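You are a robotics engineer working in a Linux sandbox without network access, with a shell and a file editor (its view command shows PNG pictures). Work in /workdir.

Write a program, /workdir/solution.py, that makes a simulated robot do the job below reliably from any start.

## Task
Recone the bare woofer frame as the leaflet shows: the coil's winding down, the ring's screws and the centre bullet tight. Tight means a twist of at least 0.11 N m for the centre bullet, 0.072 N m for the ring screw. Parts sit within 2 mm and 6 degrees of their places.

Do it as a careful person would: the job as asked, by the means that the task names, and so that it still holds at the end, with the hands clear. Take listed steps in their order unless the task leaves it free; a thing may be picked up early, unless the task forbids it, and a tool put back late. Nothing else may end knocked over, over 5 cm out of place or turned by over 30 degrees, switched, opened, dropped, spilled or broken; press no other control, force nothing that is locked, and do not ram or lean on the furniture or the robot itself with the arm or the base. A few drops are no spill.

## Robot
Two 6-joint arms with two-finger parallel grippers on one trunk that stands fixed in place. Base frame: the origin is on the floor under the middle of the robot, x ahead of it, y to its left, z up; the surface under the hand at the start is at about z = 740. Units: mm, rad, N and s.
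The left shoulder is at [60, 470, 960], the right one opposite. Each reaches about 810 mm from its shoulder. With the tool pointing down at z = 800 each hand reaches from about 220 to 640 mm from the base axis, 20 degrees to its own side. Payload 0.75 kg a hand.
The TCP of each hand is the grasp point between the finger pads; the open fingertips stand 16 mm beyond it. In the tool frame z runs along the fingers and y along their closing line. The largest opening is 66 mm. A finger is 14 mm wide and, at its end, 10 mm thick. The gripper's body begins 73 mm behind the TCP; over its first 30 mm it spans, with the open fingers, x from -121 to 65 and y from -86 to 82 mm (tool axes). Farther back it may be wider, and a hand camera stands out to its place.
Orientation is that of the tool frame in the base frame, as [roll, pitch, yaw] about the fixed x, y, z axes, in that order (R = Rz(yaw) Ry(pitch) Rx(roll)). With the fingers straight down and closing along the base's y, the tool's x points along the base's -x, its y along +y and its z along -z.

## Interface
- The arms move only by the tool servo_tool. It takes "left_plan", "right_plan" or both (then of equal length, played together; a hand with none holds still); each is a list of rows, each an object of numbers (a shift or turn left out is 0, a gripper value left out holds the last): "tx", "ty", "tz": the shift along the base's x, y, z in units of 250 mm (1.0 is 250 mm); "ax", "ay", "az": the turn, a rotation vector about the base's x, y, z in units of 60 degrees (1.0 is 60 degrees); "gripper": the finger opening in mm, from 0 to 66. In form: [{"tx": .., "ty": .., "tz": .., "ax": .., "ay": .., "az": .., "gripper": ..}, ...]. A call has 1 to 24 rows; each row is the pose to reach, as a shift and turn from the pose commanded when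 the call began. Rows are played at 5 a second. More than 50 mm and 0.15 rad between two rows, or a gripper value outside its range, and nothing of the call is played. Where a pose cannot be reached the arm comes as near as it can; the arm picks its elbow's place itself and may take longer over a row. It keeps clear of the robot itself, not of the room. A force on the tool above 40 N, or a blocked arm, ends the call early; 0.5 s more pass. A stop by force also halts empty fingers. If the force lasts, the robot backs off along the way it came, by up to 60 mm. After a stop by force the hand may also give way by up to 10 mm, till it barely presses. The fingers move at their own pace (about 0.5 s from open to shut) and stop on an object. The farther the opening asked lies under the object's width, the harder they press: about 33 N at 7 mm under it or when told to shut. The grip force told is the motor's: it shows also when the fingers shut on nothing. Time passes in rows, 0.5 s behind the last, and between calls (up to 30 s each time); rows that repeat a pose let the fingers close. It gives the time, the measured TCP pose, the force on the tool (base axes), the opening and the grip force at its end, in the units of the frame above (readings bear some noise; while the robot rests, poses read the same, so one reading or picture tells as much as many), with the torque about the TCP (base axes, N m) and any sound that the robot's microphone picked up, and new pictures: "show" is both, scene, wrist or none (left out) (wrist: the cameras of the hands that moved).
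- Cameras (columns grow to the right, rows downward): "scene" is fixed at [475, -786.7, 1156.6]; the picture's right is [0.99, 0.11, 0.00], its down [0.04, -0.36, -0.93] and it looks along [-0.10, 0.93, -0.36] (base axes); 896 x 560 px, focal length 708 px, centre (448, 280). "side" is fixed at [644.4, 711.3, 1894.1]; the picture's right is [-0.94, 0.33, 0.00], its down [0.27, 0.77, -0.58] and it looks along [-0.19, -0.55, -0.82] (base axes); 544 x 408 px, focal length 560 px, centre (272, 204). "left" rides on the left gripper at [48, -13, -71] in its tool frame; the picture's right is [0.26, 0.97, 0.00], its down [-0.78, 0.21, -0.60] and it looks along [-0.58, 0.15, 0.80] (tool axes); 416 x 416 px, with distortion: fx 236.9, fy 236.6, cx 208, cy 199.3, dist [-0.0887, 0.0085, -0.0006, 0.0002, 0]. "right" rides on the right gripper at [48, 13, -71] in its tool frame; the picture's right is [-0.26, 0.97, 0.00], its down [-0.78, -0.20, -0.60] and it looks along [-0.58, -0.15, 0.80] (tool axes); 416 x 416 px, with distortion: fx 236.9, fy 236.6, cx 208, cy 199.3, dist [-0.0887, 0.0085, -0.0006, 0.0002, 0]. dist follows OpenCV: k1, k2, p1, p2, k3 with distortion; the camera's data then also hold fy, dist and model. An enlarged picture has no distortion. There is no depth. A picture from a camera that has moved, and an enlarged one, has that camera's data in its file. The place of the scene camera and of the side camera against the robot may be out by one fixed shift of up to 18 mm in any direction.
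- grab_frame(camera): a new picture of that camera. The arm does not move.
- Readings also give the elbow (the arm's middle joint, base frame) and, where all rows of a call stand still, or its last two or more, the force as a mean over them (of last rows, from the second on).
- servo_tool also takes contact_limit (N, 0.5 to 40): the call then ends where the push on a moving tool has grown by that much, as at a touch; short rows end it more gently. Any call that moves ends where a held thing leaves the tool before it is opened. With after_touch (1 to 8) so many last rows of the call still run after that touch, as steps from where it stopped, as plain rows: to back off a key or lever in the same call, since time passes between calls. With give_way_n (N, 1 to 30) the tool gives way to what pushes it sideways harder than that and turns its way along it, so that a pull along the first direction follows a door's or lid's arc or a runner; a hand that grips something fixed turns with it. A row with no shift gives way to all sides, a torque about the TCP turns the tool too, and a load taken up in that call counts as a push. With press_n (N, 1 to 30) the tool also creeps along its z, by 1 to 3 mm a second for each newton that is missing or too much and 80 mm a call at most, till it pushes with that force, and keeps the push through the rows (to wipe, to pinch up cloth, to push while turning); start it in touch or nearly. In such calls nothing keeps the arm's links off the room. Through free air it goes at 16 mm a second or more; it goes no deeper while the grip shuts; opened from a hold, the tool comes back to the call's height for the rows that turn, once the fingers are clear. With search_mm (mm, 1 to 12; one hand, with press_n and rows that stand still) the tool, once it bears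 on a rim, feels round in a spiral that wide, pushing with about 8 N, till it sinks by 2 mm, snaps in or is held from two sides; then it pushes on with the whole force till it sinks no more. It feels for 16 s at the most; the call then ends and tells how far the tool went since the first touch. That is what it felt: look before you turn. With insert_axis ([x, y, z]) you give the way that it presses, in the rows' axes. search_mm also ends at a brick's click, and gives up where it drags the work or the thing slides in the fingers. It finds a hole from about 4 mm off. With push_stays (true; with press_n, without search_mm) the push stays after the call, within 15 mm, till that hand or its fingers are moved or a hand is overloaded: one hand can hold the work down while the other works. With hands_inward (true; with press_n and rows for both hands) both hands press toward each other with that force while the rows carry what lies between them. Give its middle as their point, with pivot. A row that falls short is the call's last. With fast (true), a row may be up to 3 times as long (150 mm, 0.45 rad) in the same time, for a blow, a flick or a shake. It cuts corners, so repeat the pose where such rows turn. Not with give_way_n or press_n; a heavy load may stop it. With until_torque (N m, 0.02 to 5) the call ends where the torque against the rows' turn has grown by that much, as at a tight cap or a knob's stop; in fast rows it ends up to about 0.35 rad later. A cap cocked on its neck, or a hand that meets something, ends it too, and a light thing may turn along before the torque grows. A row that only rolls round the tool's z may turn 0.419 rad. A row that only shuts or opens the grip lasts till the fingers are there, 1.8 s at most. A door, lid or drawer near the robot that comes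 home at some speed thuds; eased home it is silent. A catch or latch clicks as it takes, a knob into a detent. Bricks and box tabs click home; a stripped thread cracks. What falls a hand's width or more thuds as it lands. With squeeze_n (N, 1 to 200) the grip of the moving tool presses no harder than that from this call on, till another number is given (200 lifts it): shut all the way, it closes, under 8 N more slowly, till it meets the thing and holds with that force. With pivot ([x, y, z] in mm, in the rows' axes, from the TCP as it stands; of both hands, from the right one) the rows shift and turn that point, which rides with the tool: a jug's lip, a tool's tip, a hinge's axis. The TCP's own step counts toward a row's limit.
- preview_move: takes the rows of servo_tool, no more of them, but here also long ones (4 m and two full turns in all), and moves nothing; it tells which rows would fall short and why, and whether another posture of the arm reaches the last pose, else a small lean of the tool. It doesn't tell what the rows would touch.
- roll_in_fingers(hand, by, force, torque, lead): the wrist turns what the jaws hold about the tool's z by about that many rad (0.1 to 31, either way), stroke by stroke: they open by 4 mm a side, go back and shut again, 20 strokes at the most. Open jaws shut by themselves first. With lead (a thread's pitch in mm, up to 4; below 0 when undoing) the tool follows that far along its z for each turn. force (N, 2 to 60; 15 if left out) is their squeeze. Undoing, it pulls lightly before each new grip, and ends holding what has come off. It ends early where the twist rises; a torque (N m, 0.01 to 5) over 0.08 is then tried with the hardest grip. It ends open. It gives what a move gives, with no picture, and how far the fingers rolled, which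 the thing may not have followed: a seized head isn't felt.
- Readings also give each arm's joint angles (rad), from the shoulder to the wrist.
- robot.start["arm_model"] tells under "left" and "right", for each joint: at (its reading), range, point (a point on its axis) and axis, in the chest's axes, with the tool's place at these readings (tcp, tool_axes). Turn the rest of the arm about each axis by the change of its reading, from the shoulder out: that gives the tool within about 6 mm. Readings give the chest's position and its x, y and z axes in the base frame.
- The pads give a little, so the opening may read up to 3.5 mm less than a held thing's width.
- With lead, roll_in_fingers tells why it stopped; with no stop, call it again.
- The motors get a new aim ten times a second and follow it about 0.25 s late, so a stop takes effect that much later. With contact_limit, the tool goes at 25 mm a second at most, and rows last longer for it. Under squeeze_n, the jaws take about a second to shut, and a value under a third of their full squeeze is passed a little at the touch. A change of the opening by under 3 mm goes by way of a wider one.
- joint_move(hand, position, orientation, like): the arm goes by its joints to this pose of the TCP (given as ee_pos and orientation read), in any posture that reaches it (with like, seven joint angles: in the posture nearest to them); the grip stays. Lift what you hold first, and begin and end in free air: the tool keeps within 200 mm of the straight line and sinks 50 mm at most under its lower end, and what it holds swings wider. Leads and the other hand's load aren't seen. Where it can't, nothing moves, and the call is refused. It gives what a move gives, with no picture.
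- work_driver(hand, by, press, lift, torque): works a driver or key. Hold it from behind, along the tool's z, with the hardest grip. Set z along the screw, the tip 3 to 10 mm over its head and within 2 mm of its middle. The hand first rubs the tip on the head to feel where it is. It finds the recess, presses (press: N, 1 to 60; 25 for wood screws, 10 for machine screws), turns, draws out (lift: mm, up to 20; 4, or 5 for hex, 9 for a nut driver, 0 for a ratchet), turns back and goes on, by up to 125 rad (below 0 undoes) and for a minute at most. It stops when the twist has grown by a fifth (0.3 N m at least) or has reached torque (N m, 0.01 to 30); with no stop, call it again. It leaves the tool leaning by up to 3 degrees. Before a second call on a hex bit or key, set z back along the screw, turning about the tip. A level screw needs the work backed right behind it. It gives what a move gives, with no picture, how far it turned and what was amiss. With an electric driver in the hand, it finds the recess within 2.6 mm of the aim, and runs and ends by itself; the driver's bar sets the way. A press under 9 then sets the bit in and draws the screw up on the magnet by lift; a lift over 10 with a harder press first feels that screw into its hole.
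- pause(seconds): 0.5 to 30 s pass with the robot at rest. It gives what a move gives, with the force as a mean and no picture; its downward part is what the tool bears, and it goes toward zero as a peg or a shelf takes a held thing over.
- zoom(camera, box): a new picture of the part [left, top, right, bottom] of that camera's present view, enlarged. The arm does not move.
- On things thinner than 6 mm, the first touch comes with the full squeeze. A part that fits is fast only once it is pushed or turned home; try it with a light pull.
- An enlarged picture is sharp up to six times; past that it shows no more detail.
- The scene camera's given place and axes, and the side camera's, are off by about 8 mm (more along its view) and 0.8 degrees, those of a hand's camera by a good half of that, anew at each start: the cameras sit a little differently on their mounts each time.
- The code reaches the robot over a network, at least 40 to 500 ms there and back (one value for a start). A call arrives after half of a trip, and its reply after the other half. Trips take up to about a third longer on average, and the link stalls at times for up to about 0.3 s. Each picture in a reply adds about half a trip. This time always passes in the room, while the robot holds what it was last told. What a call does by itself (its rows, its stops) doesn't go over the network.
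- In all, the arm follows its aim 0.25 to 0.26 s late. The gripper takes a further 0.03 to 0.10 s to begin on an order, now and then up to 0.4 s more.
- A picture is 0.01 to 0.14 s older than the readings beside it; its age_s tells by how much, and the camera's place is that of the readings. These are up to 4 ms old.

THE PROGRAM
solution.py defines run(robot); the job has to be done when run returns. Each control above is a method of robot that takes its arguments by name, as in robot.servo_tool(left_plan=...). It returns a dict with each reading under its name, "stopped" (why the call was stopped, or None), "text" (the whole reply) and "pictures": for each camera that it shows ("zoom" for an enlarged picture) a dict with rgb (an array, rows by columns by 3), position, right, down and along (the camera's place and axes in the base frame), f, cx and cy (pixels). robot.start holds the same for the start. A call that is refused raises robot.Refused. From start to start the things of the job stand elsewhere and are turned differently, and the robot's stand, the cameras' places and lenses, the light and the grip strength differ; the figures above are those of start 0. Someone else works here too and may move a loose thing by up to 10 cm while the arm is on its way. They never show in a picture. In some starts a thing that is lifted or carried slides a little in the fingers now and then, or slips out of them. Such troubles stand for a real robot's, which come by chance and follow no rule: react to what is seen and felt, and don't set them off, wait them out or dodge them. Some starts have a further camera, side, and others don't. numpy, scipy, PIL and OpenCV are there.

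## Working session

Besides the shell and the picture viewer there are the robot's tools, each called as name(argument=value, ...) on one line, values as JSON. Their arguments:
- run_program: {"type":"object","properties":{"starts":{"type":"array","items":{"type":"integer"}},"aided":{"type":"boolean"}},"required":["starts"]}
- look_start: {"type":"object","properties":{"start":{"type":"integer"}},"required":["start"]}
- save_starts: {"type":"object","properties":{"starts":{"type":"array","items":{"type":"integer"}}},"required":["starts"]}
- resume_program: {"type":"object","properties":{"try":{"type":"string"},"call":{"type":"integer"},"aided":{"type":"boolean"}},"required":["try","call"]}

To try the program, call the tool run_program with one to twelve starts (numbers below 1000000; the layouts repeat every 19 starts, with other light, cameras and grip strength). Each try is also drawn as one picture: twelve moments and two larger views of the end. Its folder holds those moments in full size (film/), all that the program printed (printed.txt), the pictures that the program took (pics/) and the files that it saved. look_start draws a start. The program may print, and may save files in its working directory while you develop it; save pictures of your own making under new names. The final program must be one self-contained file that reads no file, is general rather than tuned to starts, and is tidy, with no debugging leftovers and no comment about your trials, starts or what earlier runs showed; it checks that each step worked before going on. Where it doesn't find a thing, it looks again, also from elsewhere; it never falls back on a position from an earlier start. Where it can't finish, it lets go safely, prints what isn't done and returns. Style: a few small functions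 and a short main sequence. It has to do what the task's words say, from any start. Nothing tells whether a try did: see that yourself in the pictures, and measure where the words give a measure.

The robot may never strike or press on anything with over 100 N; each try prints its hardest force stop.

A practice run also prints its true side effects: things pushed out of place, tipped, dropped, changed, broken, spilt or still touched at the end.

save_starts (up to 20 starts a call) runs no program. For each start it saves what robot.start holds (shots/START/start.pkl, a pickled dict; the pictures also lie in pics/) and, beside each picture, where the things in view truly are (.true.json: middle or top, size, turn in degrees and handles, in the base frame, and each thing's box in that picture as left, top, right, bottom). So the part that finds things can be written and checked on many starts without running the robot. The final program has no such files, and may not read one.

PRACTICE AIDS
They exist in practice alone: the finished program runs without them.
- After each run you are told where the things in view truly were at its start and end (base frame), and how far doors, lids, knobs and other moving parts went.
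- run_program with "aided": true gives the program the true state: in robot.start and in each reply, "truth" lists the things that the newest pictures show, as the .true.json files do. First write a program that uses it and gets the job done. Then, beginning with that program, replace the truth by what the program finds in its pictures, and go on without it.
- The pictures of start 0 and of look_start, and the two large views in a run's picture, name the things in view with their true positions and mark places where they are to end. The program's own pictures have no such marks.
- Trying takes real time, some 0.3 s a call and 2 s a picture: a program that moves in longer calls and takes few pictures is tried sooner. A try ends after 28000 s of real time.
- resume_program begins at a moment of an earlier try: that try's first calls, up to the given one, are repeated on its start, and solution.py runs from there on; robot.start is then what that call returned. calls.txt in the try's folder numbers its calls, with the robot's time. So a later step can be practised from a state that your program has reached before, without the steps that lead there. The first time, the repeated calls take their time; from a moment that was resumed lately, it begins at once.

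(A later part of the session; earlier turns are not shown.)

```bash
cd /workdir; cat build.sh dev/rec.py dev/aid.py dev/trace.py dev/e18.py dev/lib.py dev/mock.py dev/st.py dev/sh2.py; ls runs; du -sh runs shots
```

```text
#!/bin/bash
# build.sh: final program;  build.sh dev/eN.py: program + recorder + experiment
cd /workdir; if [ -n "$1" ]; then cat src/*.py dev/rec.py dev/aid.py dev/trace.py "$@" > solution.py; else cat src/*.py > solution.py; fi; python3 -m py_compile solution.py
import pickle, time, sys, os
np.set_printoptions(precision=2,suppress=True,linewidth=200)
class Rec:
    def __init__(s,robot):
        s.r=robot; s.log=[('start',{},s.strip(robot.start))]; s.start=robot.start; s.Refused=robot.Refused; s.last=dict(robot.start)
    def strip(s,r):
        d=dict(r)
        if 'pictures' in d: d['pictures']={c:dict({k:v for k,v in p.items() if k!='rgb'},**({'jpg':cv2.imencode('.jpg',p['rgb'][...,::-1],[cv2.IMWRITE_JPEG_QUALITY,94,cv2.IMWRITE_JPEG_SAMPLING_FACTOR,cv2.IMWRITE_JPEG_SAMPLING_FACTOR_444])[1].tobytes()} if c=='zoom' else {})) for c,p in d['pictures'].items()}
        return d
    def __getattr__(s,n):
        def f(**k):
            t=time.time(); r=getattr(s.r,n)(**k); s.log.append((n,k,dict(s.strip(r),wall=(t,time.time(),time.process_time())))); s.last.update(r); return r
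        return f
OUT=open('out.txt','w',buffering=1); TAGS=[]; G={}
def say(*a): OUT.write(' '.join(str(x) for x in a)+'\n')
def finish(R,room):
    pickle.dump(R.log,open('log.pkl','wb')); pickle.dump(TAGS,open('tags.pkl','wb'))
    pickle.dump(([a.error for a in room.arms],room.woofer.at if room.woofer else None),open('cal.pkl','wb'))
NAMES={'bare woofer frame':FRAME,'voice coil':COIL,'spider ring':SPIDER,'paper cone':CONE,'clamp ring':RING,'ring screw':SCREW,'centre bullet':BULLET}
def true_things(T):
    parts=[];fixtures=[];frame=None;leaflet=([0],[900])
    for t in T:
        c=np.array(t['centre'],float)
        if t['name'] in NAMES:
            sh=NAMES[t['name']]; p=Part(sh,pose(c-[0,0,sh.height/2],about_z(np.radians(t['yaw']+(45 if sh is FRAME else 0))))); p.tilt=t.get('tilt',0)
            if sh is FRAME: frame=p
            else: parts.append(p)
        if t['name']=='electric cross screwdriver':
            x,y=c[:2]; y-=44; fixtures=[(x, y + 44, 32, 967), (x, y - 43, 20, 938)] + [(x, y + along, 38, 798) for along in np.linspace(-70, 70, 5)]
        if t['name']=='leaflet':
            d=level(np.radians(t['yaw'])); n=level(np.radians(t['yaw']-90)); e=[c+n*t['size'][1]/2+s*210*d for s in(1,-1)]
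            leaflet=([e[0][1]-41,e[0][1]-40,e[1][1]+40,e[1][1]+41],[900,e[0][0],e[1][0],900])
    return frame,parts,fixtures,leaflet
def true_of(R,shape):
    return [t for t in R.last.get('truth',[]) if NAMES.get(t['name']) is shape or (shape is RINGED_FRAME and NAMES.get(t['name']) is FRAME)]
def short(t): return f"{t['centre']} y{t['yaw']:.0f} t{t['tilt']}"
def truth_now(R,camera='scene'):
    T={}
    for t in R.grab_frame(camera=camera).get('truth',[]):
        if t['name'] in NAMES: T.setdefault(NAMES[t['name']].name,[]).append(t)
    return T
_refit=refit
def refit(part,views,spread,reaches=(4,2,1,.5),least=.4):
    was=part.at; q=_refit(part,views,spread,reaches,least); g=gap(was,part.at); who=sys._getframe(1).f_code.co_name
    if who=='settle': who=sys._getframe(2).f_code.co_name+'/s'
    if least>.1 and not who.startswith('sight'):
        T=true_of(views[0].arm.robot,part.shape) if not who.startswith('find') else []
        t=min(T,key=lambda t:norm(t['centre']-part.middle())) if T else None
        say('  fit',who,part.shape.name,[v.call for v in views][-2:],g[:3],np.degrees(g[3:]).round(1),round(q,2),'at',part.middle().round(1),*(['true',short(t)] if t else []))
        if not who.startswith('find'):
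            for v in views: TAGS.append((f'{who} {part.shape.name}{"+" if part.shape is RINGED_FRAME else ""} {q:.2f}',v.call,part.at))
    return q
_vi=View.__init__
def _init(s,arm,*a,**k): _vi(s,arm,*a,**k); s.call=len(arm.robot.log)-1
View.__init__=_init
_c=Arm.correct
def _correct(a,goal,sink,*p,**k):
    r=_c(a,goal,sink,*p,**k); g=gap(goal,a.tool()); say('      c',sys._getframe(1).f_code.co_name[0],len(a.robot.log)-1,g[:3],round(np.degrees(norm(g[3:])),1),a.force); return r
Arm.correct=_correct
_n=Arm.note
def _note(a,r):
    _n(a,r); x=[l for l in r.get('text','').split('\n') if not l.startswith(('left_','right_','clock','chest','left joints','right joints','stops so','truth'))]
    if x and hasattr(a,'mount'): say('    !!',len(a.robot.log)-1,[l[:150] for l in x])
    return r
Arm.note=_note
_g=Arm.grip
def _grip(a,o,**k):
    r=_g(a,o,**k)
    if o==0: say('    grip',len(a.robot.log)-1,a.opening,r[a.name+'_finger_force'])
    return r
Arm.grip=_grip
def traced(name,show):
    f=globals()[name]
    def g(*a,**k):
        R=G['R']; say('>',name,len(R.log),'t',R.last['clock'],'w',round(time.time()-G['t0']),'cpu',round(time.process_time()),*[x.name for x in a if isinstance(x,(Shape,Arm))])
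        try: r=f(*a,**k)
        except Trouble as t: say('< TROUBLE',name,t); raise
        if show: say('<',name,show(r,*a))
        return r
    globals()[name]=g
traced('plan',lambda r,*a:f"{r[0].name} {r[1].middle().round()} tilt {np.degrees(np.arccos(-r[2][2,2])):.0f} span {r[0].span(r[1].at@r[2]):.0f} place {r[3]}")
traced('lower',lambda r,*a:round(r,2))
traced('survey',lambda r,room:[(p.shape.name,p.middle().round().tolist()) for p in room.parts]+[np.round(room.fixtures[:1]).tolist(),room.leaflet[1].min()])
traced('calibrate',lambda r,room,*a:[np.round([np.median(abs(e.misses(room.woofer.at,a.error))) for e in a.sightings],1).tolist() for a in room.arms])
traced('take_stance',lambda r,*a:f"{r[0].name} sweep {r[1]:.1f} span {r[0].span(r[0].tool()):.0f} tilt {np.degrees(np.arccos(min(1,-r[0].tool()[2,2]))):.0f}")
for _name in('pick','insert','tighten','check_seated','put_back','find_frame'): traced(_name,None)
_roll=roll
def roll(arm,angle,opening,**k):
    r=_roll(arm,angle,opening,**k)
    say('    roll',len(arm.robot.log)-1,round(angle,2),round(r,3),k,'tw %.2f'%arm.twist,'STOP'*bool(arm.reply['stopped']),placed(arm.tool(),[0,0,16]),arm.force,arm.opening); return r
_ri=Room.__init__
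def _rinit(s,r): G['room']=s; _ri(s,r)
Room.__init__=_rinit
def recorded(robot,job):
    R=G['R']=Rec(robot); G['t0']=time.time()
    try: job(R)
    finally: say('END t',R.last['clock'],'w',round(time.time()-G['t0'])); finish(R,G['room'])
# full job; on a slip, close views of the lost part. Some layouts: forced drops + close views
def close_views(room,t,why,count=4):
    R=G['R']; c=np.array(t['centre'],float); sh=NAMES[t['name']]; rad={SCREW:28,BULLET:65,COIL:45}.get(sh,sh.radius+25)
    c0=c+np.r_[CHANCE.uniform(-4,4,2),0]
    for arm in (room.arms[int(c[1]<0)],room.arms[int(c[1]>=0)]):
        O=viewpoints(arm,room,c0,(120+rad/2,160+rad/2))
        if len(O)>5: break
    calls=[]
    for tool in unlike(O,count,lambda T:np.r_[3*(T@arm.eye())[:3,2],.2*arm.joints(T)[5]]):
        travel(arm,room,tool); calls.append(look(arm,c0,rad).call)
    say('CLOSE',why,sh.name,short(t),t['size'],arm.name,len(O),calls); TAGS.append((f'close {sh.name}',calls,(c0,t)))
def all_truth(R):
    T={}
    for cam in('scene','left','right'):
        for n,ts in truth_now(R,cam).items():
            for t in ts:
                if all(norm(np.array(t['centre'])-u['centre'])>1.5 for u in T.get(n,[])): T.setdefault(n,[]).append(t)
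    return T
def state(room,why):
    T=all_truth(G['R']); say('STATE',why,[n+' '+short(t) for n in T for t in T[n] if t['centre'][2]>769 or t['tilt']>20]); return T
_cinch=cinch
def cinch(arm,shape,sweep):
    room=G['room']
    def st(w):
        T=truth_now(G['R'],room.other(arm).name); c=arm.tool()[:3,3]
        say('   ST',w,[short(t) for t in T.get(shape.name,[])+T.get('frame',[]) if norm((t['centre']-c)[:2])<(12 if t['name']!='bare woofer frame' else 99)])
    st('before'); _cinch(arm,shape,sweep); st('after')
_cs=check_seated
def check_seated(arm,room,shape,place):
    try: _cs(arm,room,shape,place)
    except Trouble as t: say('IGNORED',t)
    T=truth_now(G['R'],arm.name); say('   ST seated',[short(t) for t in T.get(shape.name,[])+T.get('frame',[]) if t['centre'][2]>769])
_fp=fit_part
def fit_part(room,shape,places):
    try: return _fp(room,shape,places)
    except Trouble as t:
        say('TROUBLE',t)
        if 'slipped' in str(t):
            T=state(room,'slip')
            for u in T.get(shape.name,[]):
                if all(norm(p.middle()-u['centre'])>12 for p in room.parts if p.shape is shape) and (shape is not SCREW or u['tilt']>10): close_views(room,u,'slip')
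        raise
def drops(room):
    R=G['R']
    for u in all_truth(R).get('screw',[]):
        if u['tilt']>10:
            close_views(room,u,'leaning'); room.parts=[p for p in room.parts if p.shape is not SCREW or norm(p.middle()-u['centre'])>20]
    u=[u for u in all_truth(R)['screw'] if u['tilt']<5][0]; close_views(room,u,'upright')
    for shape,tilt in((SCREW,0),(SCREW,.3),(SCREW,0),(BULLET,.3),(COIL,.5),(SPIDER,.2),(CONE,.2)):
        try:
            arm,part,grip,_=plan(room,[p for p in room.parts if p.shape is shape],[pose(INSERTS[0]*(shape is SCREW)+shape.seat*UP)])
            pick(arm,room,part,grip)
            arm.move(nudged(arm.tool(),np.r_[0,0,0,tilt*arm.tool()[:3,1]])); arm.load=None; arm.grip(66); R.pause(seconds=2); let_go(arm)
            T=all_truth(R).get(shape.name,[])
            if T: close_views(room,min(T,key=lambda u:norm(part.middle()-u['centre'])),'drop')
        except Trouble as t: say('TROUBLE',t)
    survey(room); state(room,'end')
def job(R):
    T=[t for t in R.start['truth'] if t['name']=='bare woofer frame'][0]['centre']; L=pickle.load(open('/workdir/dev/layouts.pkl','rb'))
    k=min(range(19),key=lambda k:norm(np.array([t for t in L[k] if t['name']=='bare woofer frame'][0]['centre'])-T)); say('layout',k)
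    if k in(3,14,1,9):
        room=Room(R); persist(room,prepare); drops(room)
    else: main(R); state(G['room'],'end')
main=run
def run(robot): recorded(robot,job)
# offline use of the library
import sys,pickle,glob,json; sys.path.insert(0,'/workdir/dev'); sys.path.insert(0,'/workdir')
for f in sorted(glob.glob('/workdir/src/[a-y]_*.py'))+['/workdir/dev/aid.py']: exec(compile(open(f).read(),f,'exec'))
from load import load
from mont import mont
np.set_printoptions(precision=2,suppress=True,linewidth=200)
SH={s.name:s for s in(FRAME,COIL,SPIDER,CONE,RING,SCREW,BULLET)}; SH['frame+']=RINGED_FRAME
class Fake:
    def __init__(s,log):
        s.start=dict(log[0][2]); s.start['pictures']={c:dict(p,rgb=np.zeros((416,416,3),np.uint8)) for c,p in s.start['pictures'].items()}
    def zoom(s,**k): return {'pictures':{'zoom':s.next}}
def truth(log,name): return [t for t in log[0][2]['truth'] if name in t['name']]
def draw(v,shape=None,at=None,k=2,edges=True):
    im=cv2.resize(v.rgb,None,fx=k,fy=k,interpolation=cv2.INTER_CUBIC); m=cv2.resize(np.isnan(v.colours[...,0]).astype(np.uint8),None,fx=k,fy=k)
    cv2.drawContours(im,cv2.findContours(m,0,1)[0],-1,(255,0,255),1)
    if shape is not None:
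        P,_,_=shape.outline((inv(at)@v.camera())[:3,3])
        for u in v.pixels(placed(at,P)): cv2.circle(im,tuple(np.round((u+.5)*k-.5).astype(int).tolist()),1,(0,255,255),-1)
        if edges:
            for u in Edges(v,Part(shape,at),at,.5).found: cv2.circle(im,tuple(np.round((u+.5)*k-.5).astype(int).tolist()),1,(255,0,0),-1)
    return im
class Views(dict):
    def __missing__(s,c):
        p=s.P[c]; p['rgb']=cv2.imdecode(np.frombuffer(p['jpg'],np.uint8),1)[...,::-1].copy(); s.R.next=p; a=s.arms[p['cam']]; a.note(p['read']); v=View(a,[0]*4); v.call=c; v.opening=a.opening; v.read=p['read']; s[c]=v; return v
from PIL import Image
def session(run):
    run=run if '/' in run else '/workdir/runs/'+run
    log,P=load(run); R=Fake(log); arms={n:Arm(R,n) for n in('left','right')}; err,F=pickle.load(open(run+'/cal.pkl','rb'))
    arms['left'].error,arms['right'].error=err
    V=Views(); V.R=R; V.arms=arms; V.P={p['call']:p for p in P if p['cam'] in arms and 'dist' not in p}
    try: tags=pickle.load(open(run+'/tags.pkl','rb'))
    except Exception: tags=[]
    return log,arms,F,V,tags
# kinematic dry run of the whole program with vision replaced by the truth
import sys,pickle,glob,time
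for f in sorted(glob.glob('/workdir/src/*.py'))+['/workdir/dev/aid.py']: exec(compile(open(f).read(),f,'exec'))
np.set_printoptions(precision=2,suppress=True,linewidth=200)
LAY=pickle.load(open('/workdir/dev/layouts.pkl','rb'))
class Mock:
    Refused=KeyError
    def __init__(s,k):
        s.start=pickle.load(open(f'/workdir/shots/{k}/start.pkl','rb')); s.r=dict(s.start); s.clock=0; s.calls=0; s.worst=(0,''); s.span=0; s.turned=0
        s.T={n:pose(s.r[n+'_ee_pos'],Rotation.from_euler('xyz',s.r[n+'_orientation']).as_matrix()) for n in('left','right')}
        for n in s.T: s.r[n+'_wrist_force']=[0,0,0]; s.r[n+'_moment']=np.zeros(3)
        s.frame,s.parts,s.fix,s.leaf=true_things(LAY[k])
    def out(s,stopped=None):
        for n,T in s.T.items(): s.r[n+'_ee_pos']=T[:3,3].copy(); s.r[n+'_orientation']=Rotation.from_matrix(T[:3,:3]).as_euler('xyz')
        s.calls+=1; return dict(s.r,stopped=stopped)
    def joint_move(s,**k): s.T[k['hand']]=pose(k['position'],Rotation.from_euler('xyz',k['orientation']).as_matrix()); return s.out()
    def servo_tool(s,**k):
        n='left' if 'left_plan' in k else 'right'; rows=k[n+'_plan']; assert 0<len(rows)<=24; T0=P=s.T[n]; s.clock+=.2*len(rows)+.8; a=[a for a in ROOM.arms if a.name==n][0]
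        if 'until_torque' in k and s.turned>39: return s.out('torque')
        for r in rows:
            T=nudged(T0,np.array([r[x] for x in('tx','ty','tz','ax','ay','az')])*ROW_UNITS); g=gap(P,T)
            pure=norm(np.cross(g[3:],P[:3,2]))<1e-3 and norm(g[:3])<1e-6
            assert norm(g[:3])<=50 and norm(g[3:])<=(.419 if pure else .15),(g,sys._getframe(2).f_code.co_name); P=T
            if 'until_torque' in k: s.turned+=norm(g[3:])
            if 'gripper' in r: s.r[n+'_gripper_width']=r['gripper'] or WIDTH[0]-.7
            s.span=max(s.span,a.span(T))
            if r is rows[-1] or len(rows)>3:
                posts=np.array(s.fix+[p.post() for p in s.parts if p is not CUR[0] and p.at is not None]+([s.frame.post()] if norm(T[:2,3]-s.frame.at[:2,3])>110 or T[2,3]>880 else []))
                pts=hand_points(a,T,s.r[n+'_gripper_width']); keep=ROOM.leaflet; ROOM.leaflet=s.leaf
                c=ROOM.crowding(pts,posts,10); ROOM.leaflet=keep
                if c>s.worst[0]: s.worst=(round(c,2),CUR[0] and CUR[0].shape.name,[f.f_code.co_name for f in(sys._getframe(3),sys._getframe(4))],T[:3,3].round())
        s.T[n]=P; return s.out()
class View:
    def __init__(s,arm,box): s.arm=arm; arm.robot.clock+=.5
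    def blank(s,p): pass
def refit(part,*a,**k): return 1.
settle=refit
SIGHTS=[]
def sight(arm,room): SIGHTS.append(arm.name[0])
def adjust(*a): pass
_cal=calibrate
def calibrate(room,n,d):
    try: _cal(room,n,d)
    except Trouble as t: assert 'agree' in str(t),t
def find(shape,views,count=1,**k): return [Part(FRAME,R.frame.at)] if shape is FRAME else [p for p in R.parts if p.shape is shape][:count]
def find_drivers(v): return R.fix
def find_leaflet(v): return R.leaf
WIDTH=[0];CUR=[None]
_room=Room.__init__
def _ri(s,r):
    global ROOM; ROOM=s; _room(s,r)
Room.__init__=_ri
_plan=plan
def plan(room,parts,places):
    arm,part,grip,w=_plan(room,parts,places); WIDTH[0]=part.shape.width; CUR[0]=part; R.turned=0
    c=easiest(arm,room,part,grip,room.posts([part]))[0]; c2=easiest(arm,room,Part(part.shape,room.woofer.at@places[w]),grip,room.posts(parts+[room.woofer]))[0]
    O.append(f"{part.shape.name[:3]} {arm.name[0]} t{np.degrees(np.arccos(-grip[2,2])):.0f} {c:.1f}+{c2:.1f}"); return arm,part,grip,w
_pick=pick
def pick(arm,room,part,grip): _pick(arm,room,part,grip); R.parts.remove(part)
_ts=take_stance
def take_stance(room,shape,place):
    arm,sweep=_ts(room,shape,place); O[-1]+=f" [{arm.name[0]} {sweep:.1f} t{np.degrees(np.arccos(min(1,-arm.tool()[2,2]))):.0f} s{arm.span(arm.tool()):.0f}]"; return arm,sweep
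for k in map(int,sys.argv[1:]):
    R=Mock(k); O=[]; SIGHTS.clear(); t0=time.time(); CUR[0]=None; run(R)
    print(k,' | '.join(O),'\n    sim',round(R.clock),'calls',R.calls,'sights',len(SIGHTS),'span',round(R.span),'worst',R.worst,'cpu',round(time.time()-t0),flush=True)
# st.py run [first last]: strokes, compactly: tip (axis) against the true screw, in radial/tangential of the arm
exec(open('/workdir/dev/lib.py').read())
log,arms,F,V,tags=session(sys.argv[1]); lo,hi=(int(sys.argv[2]),int(sys.argv[3])) if len(sys.argv)>2 else (0,9999)
off=F[:3,3]*0; on=False; out=[]
for c,(n,k,r) in enumerate(log):
    if n in('zoom','grab_frame','start','pause') or not lo<=c<=hi: continue
    a=arms['left' if 'left_plan' in k or k.get('hand')=='left' else 'right']; q5=a.q[5]; a.note(r); rows=k.get(a.name+'_plan',[{}]); last=np.array([rows[-1].get(x,0) for x in('tx','ty','tz','ax','ay','az')])*ROW_UNITS
    tip=placed(a.tool(),[0,0,16]); S=[t for t in r.get('truth',[]) if t['name'] in('ring screw','centre bullet') and t['centre'][2]>790 and norm((t['centre']-tip)[:2])<30]
    Fr=[t for t in r.get('truth',[]) if 'frame' in t['name']]
    if n=='joint_move' and not on: on=True; print('--',c,a.name,'tilt',round(np.degrees(np.arccos(min(1,-a.tool()[2,2])))),'span',round(a.span(a.tool())))
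    if tip[2]>850: on=False
    if on and S and (abs(last[5])>.05 or n=='joint_move'):
        u=level(heading(tip-a.shoulder)); d=tip-S[0]['centre']; g=rows[-1].get('gripper')
        print(c,'J' if n[0]=='j' else 'T' if 'until_torque' in k else 'c' if g==0 else 'b','%.1f'%(a.q[5]-q5),'S' if r['stopped'] else '','r%.1f t%.1f z%.1f'%(d@u,np.cross(u,d)[2],tip[2]),'tw%.2f'%a.twist,'Fz%.0f'%a.force[2],'o%.1f'%a.opening,'|',int(S[0]['centre'][2]),int(S[0]['yaw']),*(['F',*map(int,Fr[0]['centre'][:2]),int(Fr[0]['yaw'])] if Fr else []))
# sh2.py run:call[,call] ... : montage of views with their last tagged outline
exec(open('/workdir/dev/lib.py').read())
ims=[]
for item in sys.argv[1:]:
    run,calls=item.split(':'); log,arms,F,V,tags=session(run)
    for c in map(int,calls.split(',')):
        T=[t for t in tags if t[1]==c] or [('- -',c,None)]; t,_,at=T[-1]
        im=draw(V[c],SH[t.split()[1]] if at is not None else None,at,1); cv2.putText(im,f'{run[9:]} {t} {c}',(3,14),0,.5,(255,255,0)); ims.append(im)
mont(ims,'v/a.png',min(4,len(ims)),416)
002_start1
003_start1
004_start0
004_start10
005_start1
006_start1
006_start20
007_start1
008_start1
009_start7
010_start7
011_start10
012_start1
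013_start1
014_start1
015_start1
016_start1
017_start1
018_start1
019_start1
020_start1
021_start1
022_start1
023_start1
024_start0
024_start1
024_start11
024_start14
024_start15
024_start17
024_start2
024_start3
024_start4
024_start5
024_start6
024_start8
025_start10
025_start2
025_start7
026_start1
026_start10
026_start12
026_start15
026_start16
026_start18
026_start2
026_start5
026_start6
026_start7
026_start8
026_start9
027_start1
027_start10
027_start12
027_start14
027_start2
027_start3
027_start4
027_start5
027_start6
027_start7
027_start8
027_start9
028_start1
028_start10
028_start12
028_start14
028_start2
028_start3
028_start4
028_start5
028_start6
028_start7
028_start8
028_start9
176M	runs
85M	shots
```

```bash
cd /workdir; cat dev/load.py dev/jl.py; for r in 028_start2 028_start10; do echo == $r; python3 dev/st.py $r | head -70; done
```

```text
import pickle,glob,json,numpy as np,cv2
from PIL import Image
def load(run):
    log=pickle.load(open(f'{run}/log.pkl','rb')); out=[];last=dict(log[0][2])
    for k,(n,a,r) in enumerate(log[1:]):
        last.update({x:y for x,y in r.items() if x!='pictures'})
        for c,p in (r.get('pictures') or {}).items():
            p=dict(p); p['cam']=a.get('camera',c); p['read']=dict(last); p['call']=k+1
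            out.append(p)
    return log,out
# jl.py run first last : joint-level listing of calls
exec(open('/workdir/dev/lib.py').read())
log,arms,F,V,tags=session(sys.argv[1])
for c in range(int(sys.argv[2]),int(sys.argv[3])+1):
    n,k,r=log[c]
    if n in('zoom','grab_frame'): continue
    a=arms['left' if 'left_plan' in k or k.get('hand')=='left' else 'right']; a.note(r); rows=k.get(a.name+'_plan',[{}]); last=np.array([rows[-1].get(x,0) for x in('tx','ty','tz','ax','ay','az')])*ROW_UNITS
    print(c,n[:5],a.name[0],len(rows),last[:3].round(1),last[5].round(2),'g',rows[-1].get('gripper'),'|',placed(a.tool(),[0,0,16]).round(1),'q',(a.q*1000).round().astype(int),'lag',(a.lag*1000).round().astype(int),'F',a.force.round().astype(int),'M',np.round(r[a.name+'_moment'],2),a.opening,'STOP'*bool(r['stopped']))
== 028_start2
-- 386 left tilt 0 span 410
386 J -0.0  r-3.8 t2.4 z831.9 tw0.02 Fz4 o18.9 | 813 29 F 372 114 -178
394 T 2.5 S r-3.3 t2.0 z813.3 tw-0.06 Fz-1 o7.9 | 812 -105 F 372 114 -178
396 J -2.4  r-3.9 t2.3 z811.7 tw-0.01 Fz4 o18.9 | 812 -105 F 372 114 -178
-- 428 left tilt 0 span 409
428 J -0.0  r-3.8 t3.4 z830.4 tw0.02 Fz5 o18.8 | 812 -103 F 372 115 -177
440 T 2.6 S r-3.4 t1.4 z813.4 tw-0.14 Fz-2 o7.6 | 812 107 F 373 115 -178
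442 J -2.6  r-3.8 t0.7 z812.2 tw0.01 Fz4 o18.4 | 812 107 F 373 115 -178
-- 473 left tilt 0 span 408
473 J 0.0  r-4.9 t4.0 z830.6 tw-0.00 Fz4 o18.4 | 812 107 F 373 115 -178
483 T 2.1 S r-2.2 t1.7 z813.2 tw-0.06 Fz-0 o7.5 | 812 -10 F 372 115 -179
485 J -2.1  r-2.8 t0.2 z813.6 tw0.06 Fz3 o18.7 | 812 -9 F 372 115 -179
488 c 0.6  r-5.3 t0.5 z813.2 tw0.32 Fz7 o7.6 | 812 -44 F 372 115 -179
490 b -0.5  r-4.7 t-1.0 z813.3 tw-0.09 Fz3 o18.8 | 812 -45 F 373 115 -179
492 T 0.8 S r-6.1 t0.1 z813.6 tw-0.04 Fz-2 o7.7 | 811 -91 F 373 115 -179
494 J -0.9  r-5.4 t-0.2 z813.4 tw-0.10 Fz6 o18.8 | 811 -91 F 373 115 -179
497 c 0.6  r-4.5 t1.0 z813.5 tw0.11 Fz6 o7.9 | 811 -124 F 372 115 -179
498 c 0.6  r-6.1 t1.3 z813.2 tw0.21 Fz12 o7.9 | 811 -158 F 373 115 -179
499 c 0.6  r-6.0 t2.4 z813.2 tw0.05 Fz14 o7.9 | 811 171 F 373 115 -179
500 c 0.6  r-5.9 t3.0 z813.4 tw0.06 Fz5 o7.9 | 811 137 F 373 115 -179
501 c 0.6  r-5.2 t3.4 z813.4 tw-0.01 Fz6 o7.9 | 811 104 F 373 115 -179
502 c 0.6  r-3.4 t4.5 z813.4 tw0.12 Fz4 o7.9 | 811 70 F 372 115 -179
-- 571 left tilt 1 span 485
571 J -0.0  r-6.8 t4.6 z826.4 tw0.04 Fz3 o18.9 | 813 -1 F 372 115 -179
587 T 1.1 S r-1.7 t4.2 z813.6 tw-0.08 Fz2 o8.1 | 812 -64 F 372 116 -180
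589 J -1.1  r-2.8 t0.3 z813.6 tw-0.17 Fz8 o18.9 | 812 -63 F 371 116 -179
592 c 0.6  r-4.2 t1.5 z813.4 tw0.14 Fz10 o7.7 | 812 -96 F 371 115 -179
593 c 0.6  r-5.2 t1.6 z813.5 tw0.03 Fz14 o7.7 | 812 -130 F 371 115 -179
594 c 0.6  r-5.6 t2.6 z813.4 tw0.13 Fz8 o7.7 | 812 -163 F 371 115 -179
595 c 0.6  r-5.3 t3.7 z813.3 tw0.13 Fz8 o7.7 | 812 163 F 371 115 -179
596 c 0.6  r-4.6 t4.7 z813.2 tw0.13 Fz10 o7.7 | 812 129 F 371 115 -179
597 c 0.6  r-2.8 t5.6 z813.5 tw0.08 Fz4 o7.7 | 812 95 F 371 115 -179
599 b -3.5  r-3.1 t-3.8 z813.4 tw-0.23 Fz7 o19.1 | 812 96 F 370 115 -177
601 T 2.1 S r-7.8 t5.0 z813.5 tw-0.03 Fz4 o7.8 | 812 -23 F 370 115 -176
603 J -2.1  r-6.7 t-0.9 z813.4 tw-0.14 Fz7 o19.2 | 812 -23 F 370 115 -176
606 c 0.6  r-4.1 t0.3 z813.4 tw0.19 Fz12 o7.7 | 812 -57 F 370 116 -178
607 c 0.6  r-5.6 t1.8 z813.6 tw0.01 Fz17 o7.8 | 812 -93 F 370 115 -178
608 c 0.6  r-5.7 t3.3 z813.4 tw0.15 Fz13 o7.8 | 811 -127 F 370 115 -177
609 c 0.6  r-5.7 t4.2 z813.4 tw0.22 Fz11 o7.8 | 811 -161 F 370 115 -177
610 c 0.6  r-4.6 t5.1 z813.3 tw0.08 Fz9 o7.8 | 811 164 F 370 115 -178
611 c 0.6  r-2.6 t5.5 z813.3 tw0.12 Fz4 o7.8 | 811 130 F 370 116 -178
613 b -3.5  r-4.4 t-2.1 z813.3 tw-0.27 Fz8 o19.2 | 811 131 F 369 115 -177
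615 T 0.1 S r-2.9 t-0.0 z813.7 tw0.06 Fz2 o8.0 | 811 131 F 369 116 -177
617 J -0.0  r-2.5 t-0.4 z813.5 tw-0.23 Fz4 o19.3 | 811 133 F 369 115 -177
620 c 0.6  r-4.2 t1.0 z813.4 tw0.06 Fz5 o7.8 | 811 105 F 369 116 -177
621 c 0.6  r-4.8 t2.0 z813.4 tw0.02 Fz6 o7.9 | 811 77 F 369 116 -177
622 c 0.6  r-5.0 t3.2 z813.4 tw0.14 Fz10 o7.4 | 811 45 F 369 116 -177
623 c 0.6  r-5.0 t4.5 z813.3 tw0.22 Fz8 o7.8 | 811 14 F 369 116 -177
624 c 0.6  r-4.1 t5.3 z813.4 tw0.08 Fz8 o7.8 | 811 -19 F 369 116 -177
625 c 0.6  r-3.3 t5.5 z813.3 tw0.06 Fz5 o7.8 | 811 -51 F 369 116 -177
-- 679 left tilt 0 span 468
679 J -0.0  r-5.9 t5.4 z831.2 tw0.05 Fz5 o18.7 | 813 76 F 368 115 -177
687 T 0.5 S r-4.0 t5.5 z813.6 tw0.02 Fz8 o7.8 | 812 47 F 368 115 -177
689 J -0.5  r-4.7 t6.3 z813.3 tw-0.02 Fz4 o18.9 | 812 47 F 368 115 -177
692 c 0.6  r-3.7 t6.0 z813.3 tw0.09 Fz4 o7.8 | 812 14 F 368 115 -177
693 c 0.6  r-3.2 t5.2 z813.2 tw0.14 Fz2 o7.8 | 812 -20 F 368 116 -177
694 c 0.6  r-1.3 t3.9 z813.4 tw0.06 Fz4 o7.8 | 812 -54 F 368 116 -177
695 c 0.6  r-1.9 t2.1 z813.3 tw0.07 Fz4 o7.8 | 812 -89 F 368 116 -177
696 c 0.6  r-3.5 t1.7 z813.1 tw0.28 Fz11 o7.8 | 812 -122 F 368 116 -178
698 b -2.9  r-2.9 t1.2 z810.8 tw-0.14 Fz2 o18.6 | 812 -36 F 458 117 -91
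-- 729 left tilt 1 span 542
== 028_start10
-- 396 right tilt 0 span 528
396 J -0.0  r0.5 t4.6 z831.1 tw-0.03 Fz3 o18.9 | 813 -153 F 382 25 -84
403 T 1.9 S r-0.7 t3.0 z812.4 tw-0.06 Fz0 o8.2 | 812 96 F 383 26 -84
405 J -1.9  r1.3 t0.4 z812.5 tw-0.09 Fz3 o18.9 | 812 97 F 383 26 -84
408 c 0.6  r-0.3 t0.8 z812.4 tw0.08 Fz10 o8.1 | 812 63 F 383 26 -84
409 c 0.6  r-1.4 t1.4 z812.4 tw0.05 Fz6 o8.1 | 812 27 F 383 27 -85
410 c 0.6  r-1.5 t2.9 z812.4 tw0.24 Fz4 o8.1 | 812 -6 F 384 27 -85
412 b -1.8  r-0.8 t-2.0 z812.4 tw-0.05 Fz2 o19.2 | 812 -7 F 383 27 -85
414 T 3.6  r0.9 t7.0 z812.4 tw0.05 Fz2 o7.8 | 812 154 F 384 27 -84
415 b -3.6  r3.1 t14.8 z811.1 tw-0.21 Fz1 o20.3 | 812 -42 F 292 -73 80
-- 445 right tilt 0 span 399
```

```bash
cd /workdir; for r in 026_start1 026_start2 026_start5 026_start7; do echo == $r; python3 dev/st.py $r | head -60; done
```

```text
== 026_start1
-- 225 left tilt 0 span 427
225 J 0.0  r-5.8 t-4.9 z829.9 tw0.03 Fz2 o19.0 | 813 -177 F 360 83 -103
232 T 2.3 S r-4.7 t0.2 z812.8 tw-0.10 Fz1 o19.0 | 813 -177 F 360 83 -103
233 b -2.3  r-6.3 t-1.0 z816.3 tw-0.09 Fz2 o19.0 | 813 -173 F 360 83 -103
235 T 3.6  r-5.6 t-0.9 z813.0 tw-0.01 Fz-0 o19.0 | 813 -173 F 360 83 -103
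236 b -3.6  r-5.6 t0.6 z816.1 tw0.03 Fz2 o19.0 | 813 -173 F 360 83 -103
239 T 3.6  r-3.4 t-8.1 z815.4 tw0.01 Fz7 o8.2 | 812 -16 F 361 84 -103
240 b -3.6  r-4.9 t-1.6 z816.2 tw-0.00 Fz1 o19.1 | 812 -16 F 361 84 -103
243 T 3.6  r-4.0 t-6.5 z815.7 tw-0.05 Fz4 o7.9 | 812 139 F 360 85 -103
244 b -3.6  r-5.1 t-2.4 z816.1 tw-0.09 Fz1 o18.9 | 812 138 F 360 85 -103
247 T 3.6  r-3.1 t-5.6 z815.1 tw-0.04 Fz1 o7.8 | 811 -64 F 360 85 -103
248 b -3.6  r-3.4 t-1.0 z816.4 tw-0.00 Fz1 o19.2 | 811 -65 F 360 85 -103
251 T 3.6  r-3.1 t-6.2 z816.6 tw0.01 Fz2 o7.4 | 811 89 F 360 85 -103
252 b -3.6  r-2.8 t-1.1 z816.6 tw-0.08 Fz1 o18.4 | 811 89 F 360 85 -103
255 T 3.6  r-3.0 t-5.5 z816.2 tw-0.01 Fz1 o7.5 | 810 -121 F 360 85 -103
256 b -3.6  r-4.0 t-1.9 z816.2 tw-0.03 Fz1 o18.4 | 810 -121 F 360 85 -103
259 T 3.6  r-3.3 t-5.5 z815.6 tw-0.06 Fz3 o7.6 | 810 36 F 360 86 -103
260 b -3.6  r-3.6 t-2.0 z816.5 tw-0.07 Fz1 o18.4 | 810 36 F 360 86 -103
263 T 3.6  r-2.9 t-4.9 z815.5 tw-0.00 Fz4 o7.5 | 809 -171 F 360 85 -103
264 b -3.6  r-3.8 t-2.3 z816.7 tw-0.05 Fz0 o18.4 | 809 -172 F 360 85 -103
267 T 3.6  r-3.1 t-4.3 z814.9 tw0.06 Fz2 o7.3 | 809 0 F 360 85 -103
268 b -3.6  r-3.6 t-1.9 z816.4 tw-0.06 Fz0 o18.1 | 809 0 F 360 85 -103
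271 T 3.6  r-3.4 t-5.0 z814.8 tw-0.06 Fz2 o7.7 | 808 143 F 360 86 -103
272 b -3.6  r-3.6 t-2.8 z815.7 tw-0.06 Fz1 o18.6 | 808 142 F 360 86 -103
275 T 3.6  r-3.2 t-5.7 z814.1 tw0.07 Fz1 o7.5 | 808 -58 F 360 86 -103
276 b -3.6  r-3.5 t-2.2 z816.6 tw-0.06 Fz1 o18.4 | 808 -58 F 360 86 -103
279 T 3.6  r-3.3 t-3.0 z813.8 tw0.07 Fz-0 o7.3 | 808 154 F 360 86 -103
280 b -3.6  r-4.3 t-1.5 z815.7 tw0.09 Fz1 o18.1 | 808 154 F 360 86 -103
283 T 3.6  r-0.2 t-5.9 z816.7 tw0.06 Fz4 o0.0 | 808 154 F 360 86 -103
284 b -3.6  r-2.8 t-2.4 z817.0 tw-0.06 Fz1 o19.1 | 808 154 F 360 86 -103
287 T 3.6  r0.2 t-6.1 z816.9 tw-0.06 Fz4 o0.0 | 808 154 F 360 86 -103
288 b -3.6  r-2.6 t-3.1 z816.4 tw-0.07 Fz1 o18.9 | 808 154 F 360 86 -103
291 T 3.6  r0.3 t-6.0 z816.7 tw0.05 Fz4 o0.0 | 808 154 F 360 86 -103
292 b -3.6  r-3.2 t-2.6 z816.8 tw-0.06 Fz1 o19.1 | 808 154 F 360 86 -103
295 T 3.6  r-1.2 t-4.3 z816.7 tw-0.00 Fz2 o0.0 | 808 154 F 360 86 -103
296 b -3.6  r-3.8 t-1.7 z817.2 tw-0.07 Fz0 o18.8 | 808 154 F 360 86 -103
299 T 3.6  r-0.5 t-4.9 z816.6 tw-0.05 Fz3 o0.0 | 808 154 F 360 86 -103
300 b -3.6  r-3.6 t-2.2 z816.0 tw-0.07 Fz2 o18.7 | 808 154 F 360 86 -103
303 T 3.6  r-0.8 t-5.5 z816.6 tw-0.03 Fz3 o0.0 | 808 154 F 360 86 -103
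304 b -3.6  r-4.4 t-1.8 z815.9 tw0.05 Fz1 o19.0 | 808 154 F 360 86 -103
307 T 3.6  r0.1 t-5.7 z816.5 tw-0.09 Fz2 o0.0 | 808 154 F 360 86 -103
308 b -3.6  r-2.7 t-3.5 z816.9 tw-0.07 Fz1 o18.9 | 808 154 F 360 86 -103
311 T 3.6  r-1.2 t-5.9 z816.8 tw-0.04 Fz3 o0.0 | 808 154 F 360 86 -103
312 b -3.6  r-3.6 t-2.0 z816.0 tw-0.06 Fz1 o19.1 | 808 154 F 360 86 -103
315 T 3.6  r0.5 t-5.8 z816.9 tw-0.06 Fz4 o0.0 | 808 154 F 360 86 -102
316 b -3.6  r-1.2 t-1.8 z816.6 tw-0.04 Fz1 o18.9 | 808 154 F 360 86 -102
319 T 0.8  r1.9 t-1.3 z816.6 tw-0.02 Fz7 o0.0 | 808 154 F 360 86 -102
320 b -0.7  r1.0 t-2.1 z816.6 tw-0.08 Fz2 o18.9 | 808 154 F 360 86 -102
323 T 0.8  r1.4 t-1.2 z816.7 tw-0.01 Fz6 o0.0 | 808 154 F 360 86 -102
324 b -0.8  r-0.7 t-1.2 z816.9 tw-0.06 Fz3 o18.9 | 808 154 F 360 86 -102
327 T 0.8  r2.0 t-1.7 z816.5 tw0.10 Fz5 o0.0 | 808 154 F 360 86 -102
328 b -0.8  r0.2 t-2.3 z816.6 tw-0.10 Fz2 o19.2 | 808 154 F 360 86 -102
331 T 0.8  r2.7 t-2.1 z816.7 tw0.00 Fz5 o0.0 | 808 154 F 360 86 -102
332 b -0.8  r0.1 t-1.8 z816.7 tw-0.05 Fz1 o19.2 | 808 154 F 360 86 -102
335 T 0.8  r0.3 t-1.6 z816.7 tw0.04 Fz9 o0.0 | 808 154 F 360 86 -102
336 b -0.8  r-2.5 t-2.8 z816.8 tw-0.08 Fz1 o19.0 | 808 154 F 360 86 -102
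339 T 0.8  r-0.1 t-2.2 z816.6 tw0.07 Fz10 o0.0 | 808 154 F 360 86 -102
340 b -0.8  r-1.6 t-2.9 z816.7 tw-0.09 Fz1 o18.8 | 808 154 F 360 86 -102
343 T 0.8  r0.3 t-2.2 z816.8 tw0.12 Fz6 o0.0 | 808 154 F 360 86 -102
344 b -0.8  r-2.3 t-2.4 z816.6 tw-0.07 Fz0 o18.9 | 808 154 F 360 86 -102
== 026_start2
-- 244 left tilt 1 span 473
244 J -0.0  r-5.7 t4.9 z828.3 tw0.03 Fz4 o18.4 | 813 37 F 372 114 -177
256 T 3.6  r-3.4 t6.1 z813.6 tw0.08 Fz3 o18.2 | 813 37 F 372 114 -177
257 b -3.6  r-4.2 t0.6 z813.5 tw0.00 Fz2 o18.6 | 813 37 F 372 115 -177
259 T 3.6  r-3.9 t7.0 z813.5 tw0.17 Fz5 o18.6 | 813 37 F 372 115 -177
260 b -3.6  r-3.6 t0.5 z813.5 tw-0.11 Fz5 o18.6 | 813 38 F 372 115 -177
263 T 0.2 S r-4.2 t1.2 z813.5 tw-0.03 Fz2 o7.9 | 813 33 F 372 115 -178
264 b -0.2  r-4.7 t1.4 z813.6 tw0.01 Fz1 o18.5 | 813 33 F 372 115 -178
267 T 3.6 S r-4.8 t7.0 z814.4 tw-0.12 Fz-0 o7.6 | 812 -163 F 370 116 -177
268 b -3.5  r-6.5 t5.1 z818.5 tw-0.02 Fz3 o18.8 | 812 -164 F 371 116 -178
271 T 3.6  r-4.6 t2.5 z818.1 tw-0.05 Fz9 o7.5 | 812 -9 F 370 117 -178
272 b -3.6  r-6.2 t4.7 z819.5 tw-0.03 Fz3 o18.4 | 812 -10 F 370 117 -178
275 T 3.6  r-4.6 t1.7 z817.8 tw-0.07 Fz9 o7.5 | 811 152 F 371 119 -180
276 b -3.6  r-5.3 t3.7 z819.4 tw-0.05 Fz2 o18.3 | 811 152 F 371 119 -180
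279 T 3.6  r-4.8 t2.6 z817.5 tw0.03 Fz7 o7.3 | 811 -28 F 371 120 -180
280 b -3.6  r-6.8 t2.0 z819.1 tw-0.02 Fz2 o18.5 | 811 -29 F 371 120 -180
283 T 3.6  r-0.9 t2.2 z820.1 tw-0.04 Fz11 o0.0 | 811 -105 F 370 120 -179
284 b -3.6  r-2.3 t1.2 z819.7 tw-0.04 Fz0 o18.9 | 811 -48 F 370 121 -177
287 T 3.6  r1.9 t-2.7 z819.5 tw-0.03 Fz6 o0.3 | 811 -60 F 370 122 -177
288 b -3.6  r6.0 t-1.3 z819.3 tw-0.03 Fz3 o19.1 | 811 -51 F 370 125 -173
291 T 3.6  r-12.7 t0.5 z820.1 tw0.15 Fz10 o0.1 | 810 -176 F 376 129 171
292 b -3.6  r-20.8 t-8.8 z819.4 tw-0.13 Fz2 o19.0 | 811 -136 F 379 129 167
295 T 3.6  r-18.9 t-3.0 z813.8 tw-0.02 Fz4 o0.0 | 811 -138 F 379 129 168
296 b -3.6  r-3.5 t-21.3 z819.8 tw-0.01 Fz2 o19.3 | 811 -134 F 383 140 179
299 T 3.6  r-4.3 t-21.0 z808.4 tw-0.07 Fz-3 o0.2 | 811 -134 F 383 140 179
300 b -3.6  r-0.1 t-23.6 z819.2 tw-0.08 Fz4 o19.1 | 811 -131 F 384 143 -178
303 T 3.6  r-0.9 t-23.3 z808.4 tw-0.02 Fz-3 o0.0 | 811 -131 F 384 143 -178
304 b -3.6  r1.0 t-24.6 z817.6 tw-0.04 Fz2 o18.9 | 811 -130 F 384 143 -177
307 T 3.6  r1.3 t-24.9 z808.4 tw-0.05 Fz-4 o0.3 | 811 -130 F 384 143 -177
308 b -3.6  r1.3 t-24.9 z817.9 tw-0.02 Fz1 o19.1 | 811 -130 F 385 144 -177
311 T 3.6  r2.2 t-24.2 z809.4 tw-0.04 Fz-2 o0.2 | 811 -130 F 385 144 -177
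312 b -3.6  r1.7 t-25.6 z817.5 tw-0.06 Fz2 o19.1 | 811 -129 F 385 144 -176
315 T 3.6  r2.2 t-24.9 z808.8 tw-0.07 Fz-3 o0.0 | 811 -129 F 385 144 -176
316 b -3.6  r4.0 t-26.4 z818.7 tw-0.06 Fz4 o18.6 | 811 -129 F 385 144 -176
319 T 3.6  r3.7 t-26.1 z808.8 tw-0.04 Fz-2 o0.0 | 811 -129 F 385 144 -176
320 b -3.6  r3.3 t-25.3 z818.1 tw0.03 Fz1 o19.0 | 811 -129 F 385 145 -176
323 T 3.6  r3.4 t-25.3 z808.6 tw-0.03 Fz-1 o0.1 | 811 -129 F 385 145 -176
324 b -3.6  r4.1 t-26.3 z818.5 tw-0.07 Fz2 o18.9 | 811 -128 F 385 145 -175
327 T 3.6  r3.9 t-25.9 z808.2 tw-0.06 Fz-4 o0.0 | 811 -128 F 385 145 -175
328 b -3.6  r3.9 t-25.9 z818.2 tw-0.05 Fz2 o19.0 | 811 -128 F 385 145 -175
331 T 3.6  r4.2 t-26.4 z808.6 tw-0.04 Fz-3 o0.2 | 811 -128 F 385 145 -175
332 b -3.6  r4.1 t-26.4 z818.8 tw-0.04 Fz2 o18.9 | 811 -128 F 385 145 -175
335 T 3.6  r4.2 t-25.9 z808.2 tw-0.04 Fz-2 o0.2 | 811 -128 F 385 145 -175
336 b -3.6  r4.0 t-26.4 z817.6 tw-0.06 Fz1 o19.0 | 811 -128 F 385 145 -175
339 T 3.6  r3.5 t-26.0 z808.0 tw-0.07 Fz-2 o0.1 | 811 -128 F 385 145 -175
340 b -3.6  r4.6 t-26.3 z818.2 tw-0.08 Fz2 o19.1 | 811 -128 F 385 145 -175
343 T 0.8  r4.8 t-24.8 z818.1 tw0.04 Fz1 o0.2 | 811 -128 F 385 145 -175
344 b -0.8  r4.8 t-26.3 z818.1 tw-0.06 Fz1 o19.0 | 811 -128 F 385 145 -175
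347 T 0.8  r4.9 t-24.4 z818.0 tw0.03 Fz2 o0.4 | 811 -128 F 385 145 -175
348 b -0.8  r5.1 t-25.8 z818.0 tw-0.03 Fz2 o19.1 | 811 -128 F 385 145 -175
351 T 0.8  r5.2 t-23.9 z817.9 tw0.09 Fz2 o0.0 | 811 -128 F 385 145 -175
352 b -0.8  r5.2 t-25.9 z817.7 tw-0.06 Fz4 o19.1 | 811 -128 F 385 145 -175
355 T 0.8  r5.3 t-24.1 z817.5 tw0.06 Fz3 o0.0 | 811 -128 F 385 145 -175
356 b -0.8  r5.2 t-26.6 z817.1 tw-0.05 Fz2 o18.9 | 811 -128 F 385 145 -175
359 T 0.8  r5.3 t-24.0 z817.5 tw0.03 Fz1 o0.2 | 811 -128 F 385 145 -175
360 b -0.8  r4.7 t-26.1 z817.3 tw-0.05 Fz0 o19.0 | 811 -128 F 385 145 -175
363 T 0.8  r4.7 t-24.5 z817.5 tw0.07 Fz2 o0.0 | 811 -128 F 385 145 -175
364 b -0.8  r4.8 t-26.1 z817.4 tw-0.06 Fz2 o19.0 | 811 -128 F 385 145 -175
367 T 0.8  r5.0 t-24.9 z817.2 tw0.05 Fz1 o0.1 | 811 -128 F 385 145 -175
368 b -0.8  r5.4 t-26.9 z817.2 tw-0.06 Fz3 o18.9 | 811 -128 F 385 145 -175
== 026_start5
-- 219 right tilt 0 span 558
219 J 0.0  r4.3 t-3.8 z827.3 tw0.00 Fz4 o18.8 | 813 86 F 373 55 -95
227 T 3.6  r6.4 t-1.6 z812.0 tw0.06 Fz1 o18.7 | 813 86 F 373 55 -95
228 b -3.6  r6.1 t-3.4 z812.0 tw-0.01 Fz4 o18.8 | 813 86 F 373 55 -95
230 T 3.6  r6.2 t1.9 z811.8 tw0.01 Fz3 o18.7 | 813 86 F 373 55 -95
231 b -3.6  r5.9 t-8.5 z811.9 tw-0.08 Fz2 o19.0 | 813 85 F 373 55 -95
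234 T 1.7 S r5.1 t-3.2 z811.8 tw-0.04 Fz-1 o7.6 | 812 -12 F 373 55 -95
235 b -1.8  r5.4 t-1.7 z817.6 tw0.05 Fz1 o18.9 | 812 -12 F 373 55 -95
238 T 3.6  r5.4 t-4.4 z817.2 tw0.04 Fz-0 o7.9 | 812 142 F 373 55 -95
239 b -3.6  r5.6 t-1.4 z817.8 tw0.02 Fz1 o18.8 | 812 141 F 373 55 -95
242 T 3.6  r5.8 t-4.1 z816.8 tw-0.00 Fz-0 o7.4 | 811 -67 F 373 55 -95
243 b -3.6  r6.0 t-2.0 z817.9 tw-0.00 Fz-0 o18.1 | 811 -68 F 373 55 -95
246 T 3.6  r5.9 t-4.0 z816.6 tw-0.02 Fz1 o7.5 | 811 74 F 373 55 -95
247 b -3.6  r5.8 t-1.6 z818.0 tw-0.02 Fz-0 o18.5 | 811 74 F 373 55 -95
250 T 3.6  r5.7 t-3.8 z816.1 tw0.01 Fz-0 o8.1 | 811 -130 F 373 55 -95
251 b -3.6  r5.6 t-2.1 z818.0 tw-0.07 Fz0 o19.0 | 811 -130 F 372 55 -95
254 T 3.6  r6.5 t-3.6 z818.4 tw-0.04 Fz0 o0.1 | 810 93 F 372 55 -95
255 b -3.6  r6.7 t-2.0 z817.4 tw-0.02 Fz2 o19.0 | 810 93 F 372 55 -95
258 T 3.6  r6.4 t-3.2 z815.2 tw0.04 Fz-0 o7.3 | 810 -105 F 372 55 -95
259 b -3.6  r6.4 t-1.1 z818.1 tw-0.02 Fz1 o18.6 | 810 -106 F 372 55 -95
262 T 3.6  r6.3 t-3.3 z817.8 tw0.03 Fz1 o0.1 | 809 123 F 372 55 -94
263 b -3.6  r6.4 t-1.5 z817.8 tw0.01 Fz-0 o18.9 | 809 122 F 372 55 -94
266 T 3.6  r6.4 t-3.4 z817.5 tw-0.00 Fz1 o0.0 | 809 -28 F 372 55 -94
267 b -3.6  r6.7 t-1.4 z817.2 tw-0.02 Fz-0 o18.8 | 809 -27 F 371 56 -93
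270 T 3.6  r7.5 t-3.2 z817.4 tw0.01 Fz0 o0.0 | 809 -161 F 371 56 -93
271 b -3.6  r7.4 t-1.4 z817.7 tw-0.02 Fz1 o19.0 | 809 -161 F 371 56 -93
274 T 3.6  r7.4 t-3.1 z817.2 tw-0.03 Fz2 o0.1 | 809 68 F 371 56 -93
275 b -3.6  r6.8 t-1.1 z817.4 tw0.01 Fz1 o19.0 | 809 68 F 371 56 -93
278 T 3.6  r7.5 t-2.9 z817.1 tw0.02 Fz1 o0.1 | 808 -79 F 371 56 -93
279 b -3.6  r7.3 t-1.0 z817.9 tw0.02 Fz-0 o19.0 | 808 -79 F 371 56 -93
282 T 3.6  r7.0 t-3.2 z817.5 tw0.04 Fz1 o0.0 | 808 145 F 371 56 -93
283 b -3.6  r6.9 t-1.4 z817.8 tw0.03 Fz-0 o19.2 | 808 145 F 371 56 -93
286 T 3.6  r6.8 t-2.8 z817.0 tw-0.01 Fz0 o0.0 | 808 73 F 371 56 -93
287 b -3.6  r7.1 t-0.4 z818.1 tw0.02 Fz0 o18.7 | 808 73 F 370 56 -93
290 T 3.6  r6.9 t-3.2 z817.6 tw-0.01 Fz-1 o0.2 | 808 68 F 370 56 -93
291 b -3.6  r7.2 t-1.6 z817.8 tw0.00 Fz-1 o18.8 | 808 68 F 370 56 -93
294 T 3.6  r6.9 t-3.6 z817.4 tw-0.02 Fz-0 o0.2 | 808 66 F 370 56 -93
295 b -3.6  r7.1 t-1.0 z817.6 tw0.01 Fz2 o18.9 | 808 66 F 370 56 -93
298 T 3.6  r7.2 t-3.1 z816.4 tw-0.03 Fz-0 o0.1 | 808 66 F 370 56 -93
299 b -3.6  r6.9 t-1.0 z817.8 tw0.02 Fz1 o19.0 | 808 66 F 370 56 -93
302 T 3.6  r7.4 t-3.3 z818.0 tw0.04 Fz-0 o0.1 | 808 65 F 370 56 -93
303 b -3.6  r7.3 t-1.1 z818.2 tw-0.01 Fz0 o19.0 | 808 65 F 370 56 -93
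306 T 3.6  r7.1 t-3.0 z817.6 tw-0.02 Fz0 o0.2 | 808 64 F 370 56 -93
307 b -3.6  r6.8 t-0.6 z817.8 tw0.05 Fz1 o18.9 | 808 64 F 370 56 -93
310 T 3.6  r7.2 t-2.8 z817.1 tw-0.00 Fz0 o0.0 | 808 63 F 370 56 -93
311 b -3.6  r7.2 t-0.9 z817.7 tw-0.02 Fz0 o18.9 | 808 63 F 370 56 -93
314 T 0.8  r9.9 t-1.8 z815.8 tw0.03 Fz5 o0.0 | 808 63 F 370 56 -93
315 b -0.8  r7.5 t-1.2 z817.4 tw0.02 Fz1 o18.9 | 808 63 F 370 56 -93
318 T 0.8  r9.3 t-1.6 z815.8 tw0.02 Fz5 o0.2 | 808 63 F 370 56 -93
319 b -0.8  r5.6 t-0.3 z818.2 tw0.03 Fz-0 o19.0 | 808 64 F 371 57 -93
322 T 0.8  r8.3 t-0.7 z816.0 tw-0.02 Fz5 o0.2 | 808 64 F 371 57 -93
323 b -0.8  r5.7 t0.0 z817.3 tw0.00 Fz1 o19.2 | 808 64 F 371 57 -93
326 T 0.8  r8.1 t-0.8 z815.9 tw0.01 Fz3 o0.0 | 808 64 F 371 57 -93
327 b -0.8  r5.9 t-0.7 z817.4 tw-0.01 Fz3 o19.1 | 808 64 F 371 57 -92
330 T 0.8  r8.9 t-0.6 z815.9 tw-0.00 Fz2 o0.1 | 808 64 F 371 57 -92
331 b -0.8  r6.3 t0.1 z817.3 tw-0.01 Fz0 o19.1 | 808 64 F 371 57 -92
334 T 0.8  r8.9 t-0.5 z815.9 tw0.01 Fz4 o0.0 | 808 64 F 371 57 -92
335 b -0.8  r4.7 t0.8 z817.9 tw-0.03 Fz1 o19.0 | 808 64 F 372 58 -92
338 T 0.8  r7.0 t-0.2 z815.9 tw0.01 Fz4 o0.0 | 808 64 F 372 58 -92
339 b -0.8  r4.7 t-0.4 z818.0 tw0.06 Fz1 o19.1 | 808 64 F 372 58 -92
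== 026_start7
```

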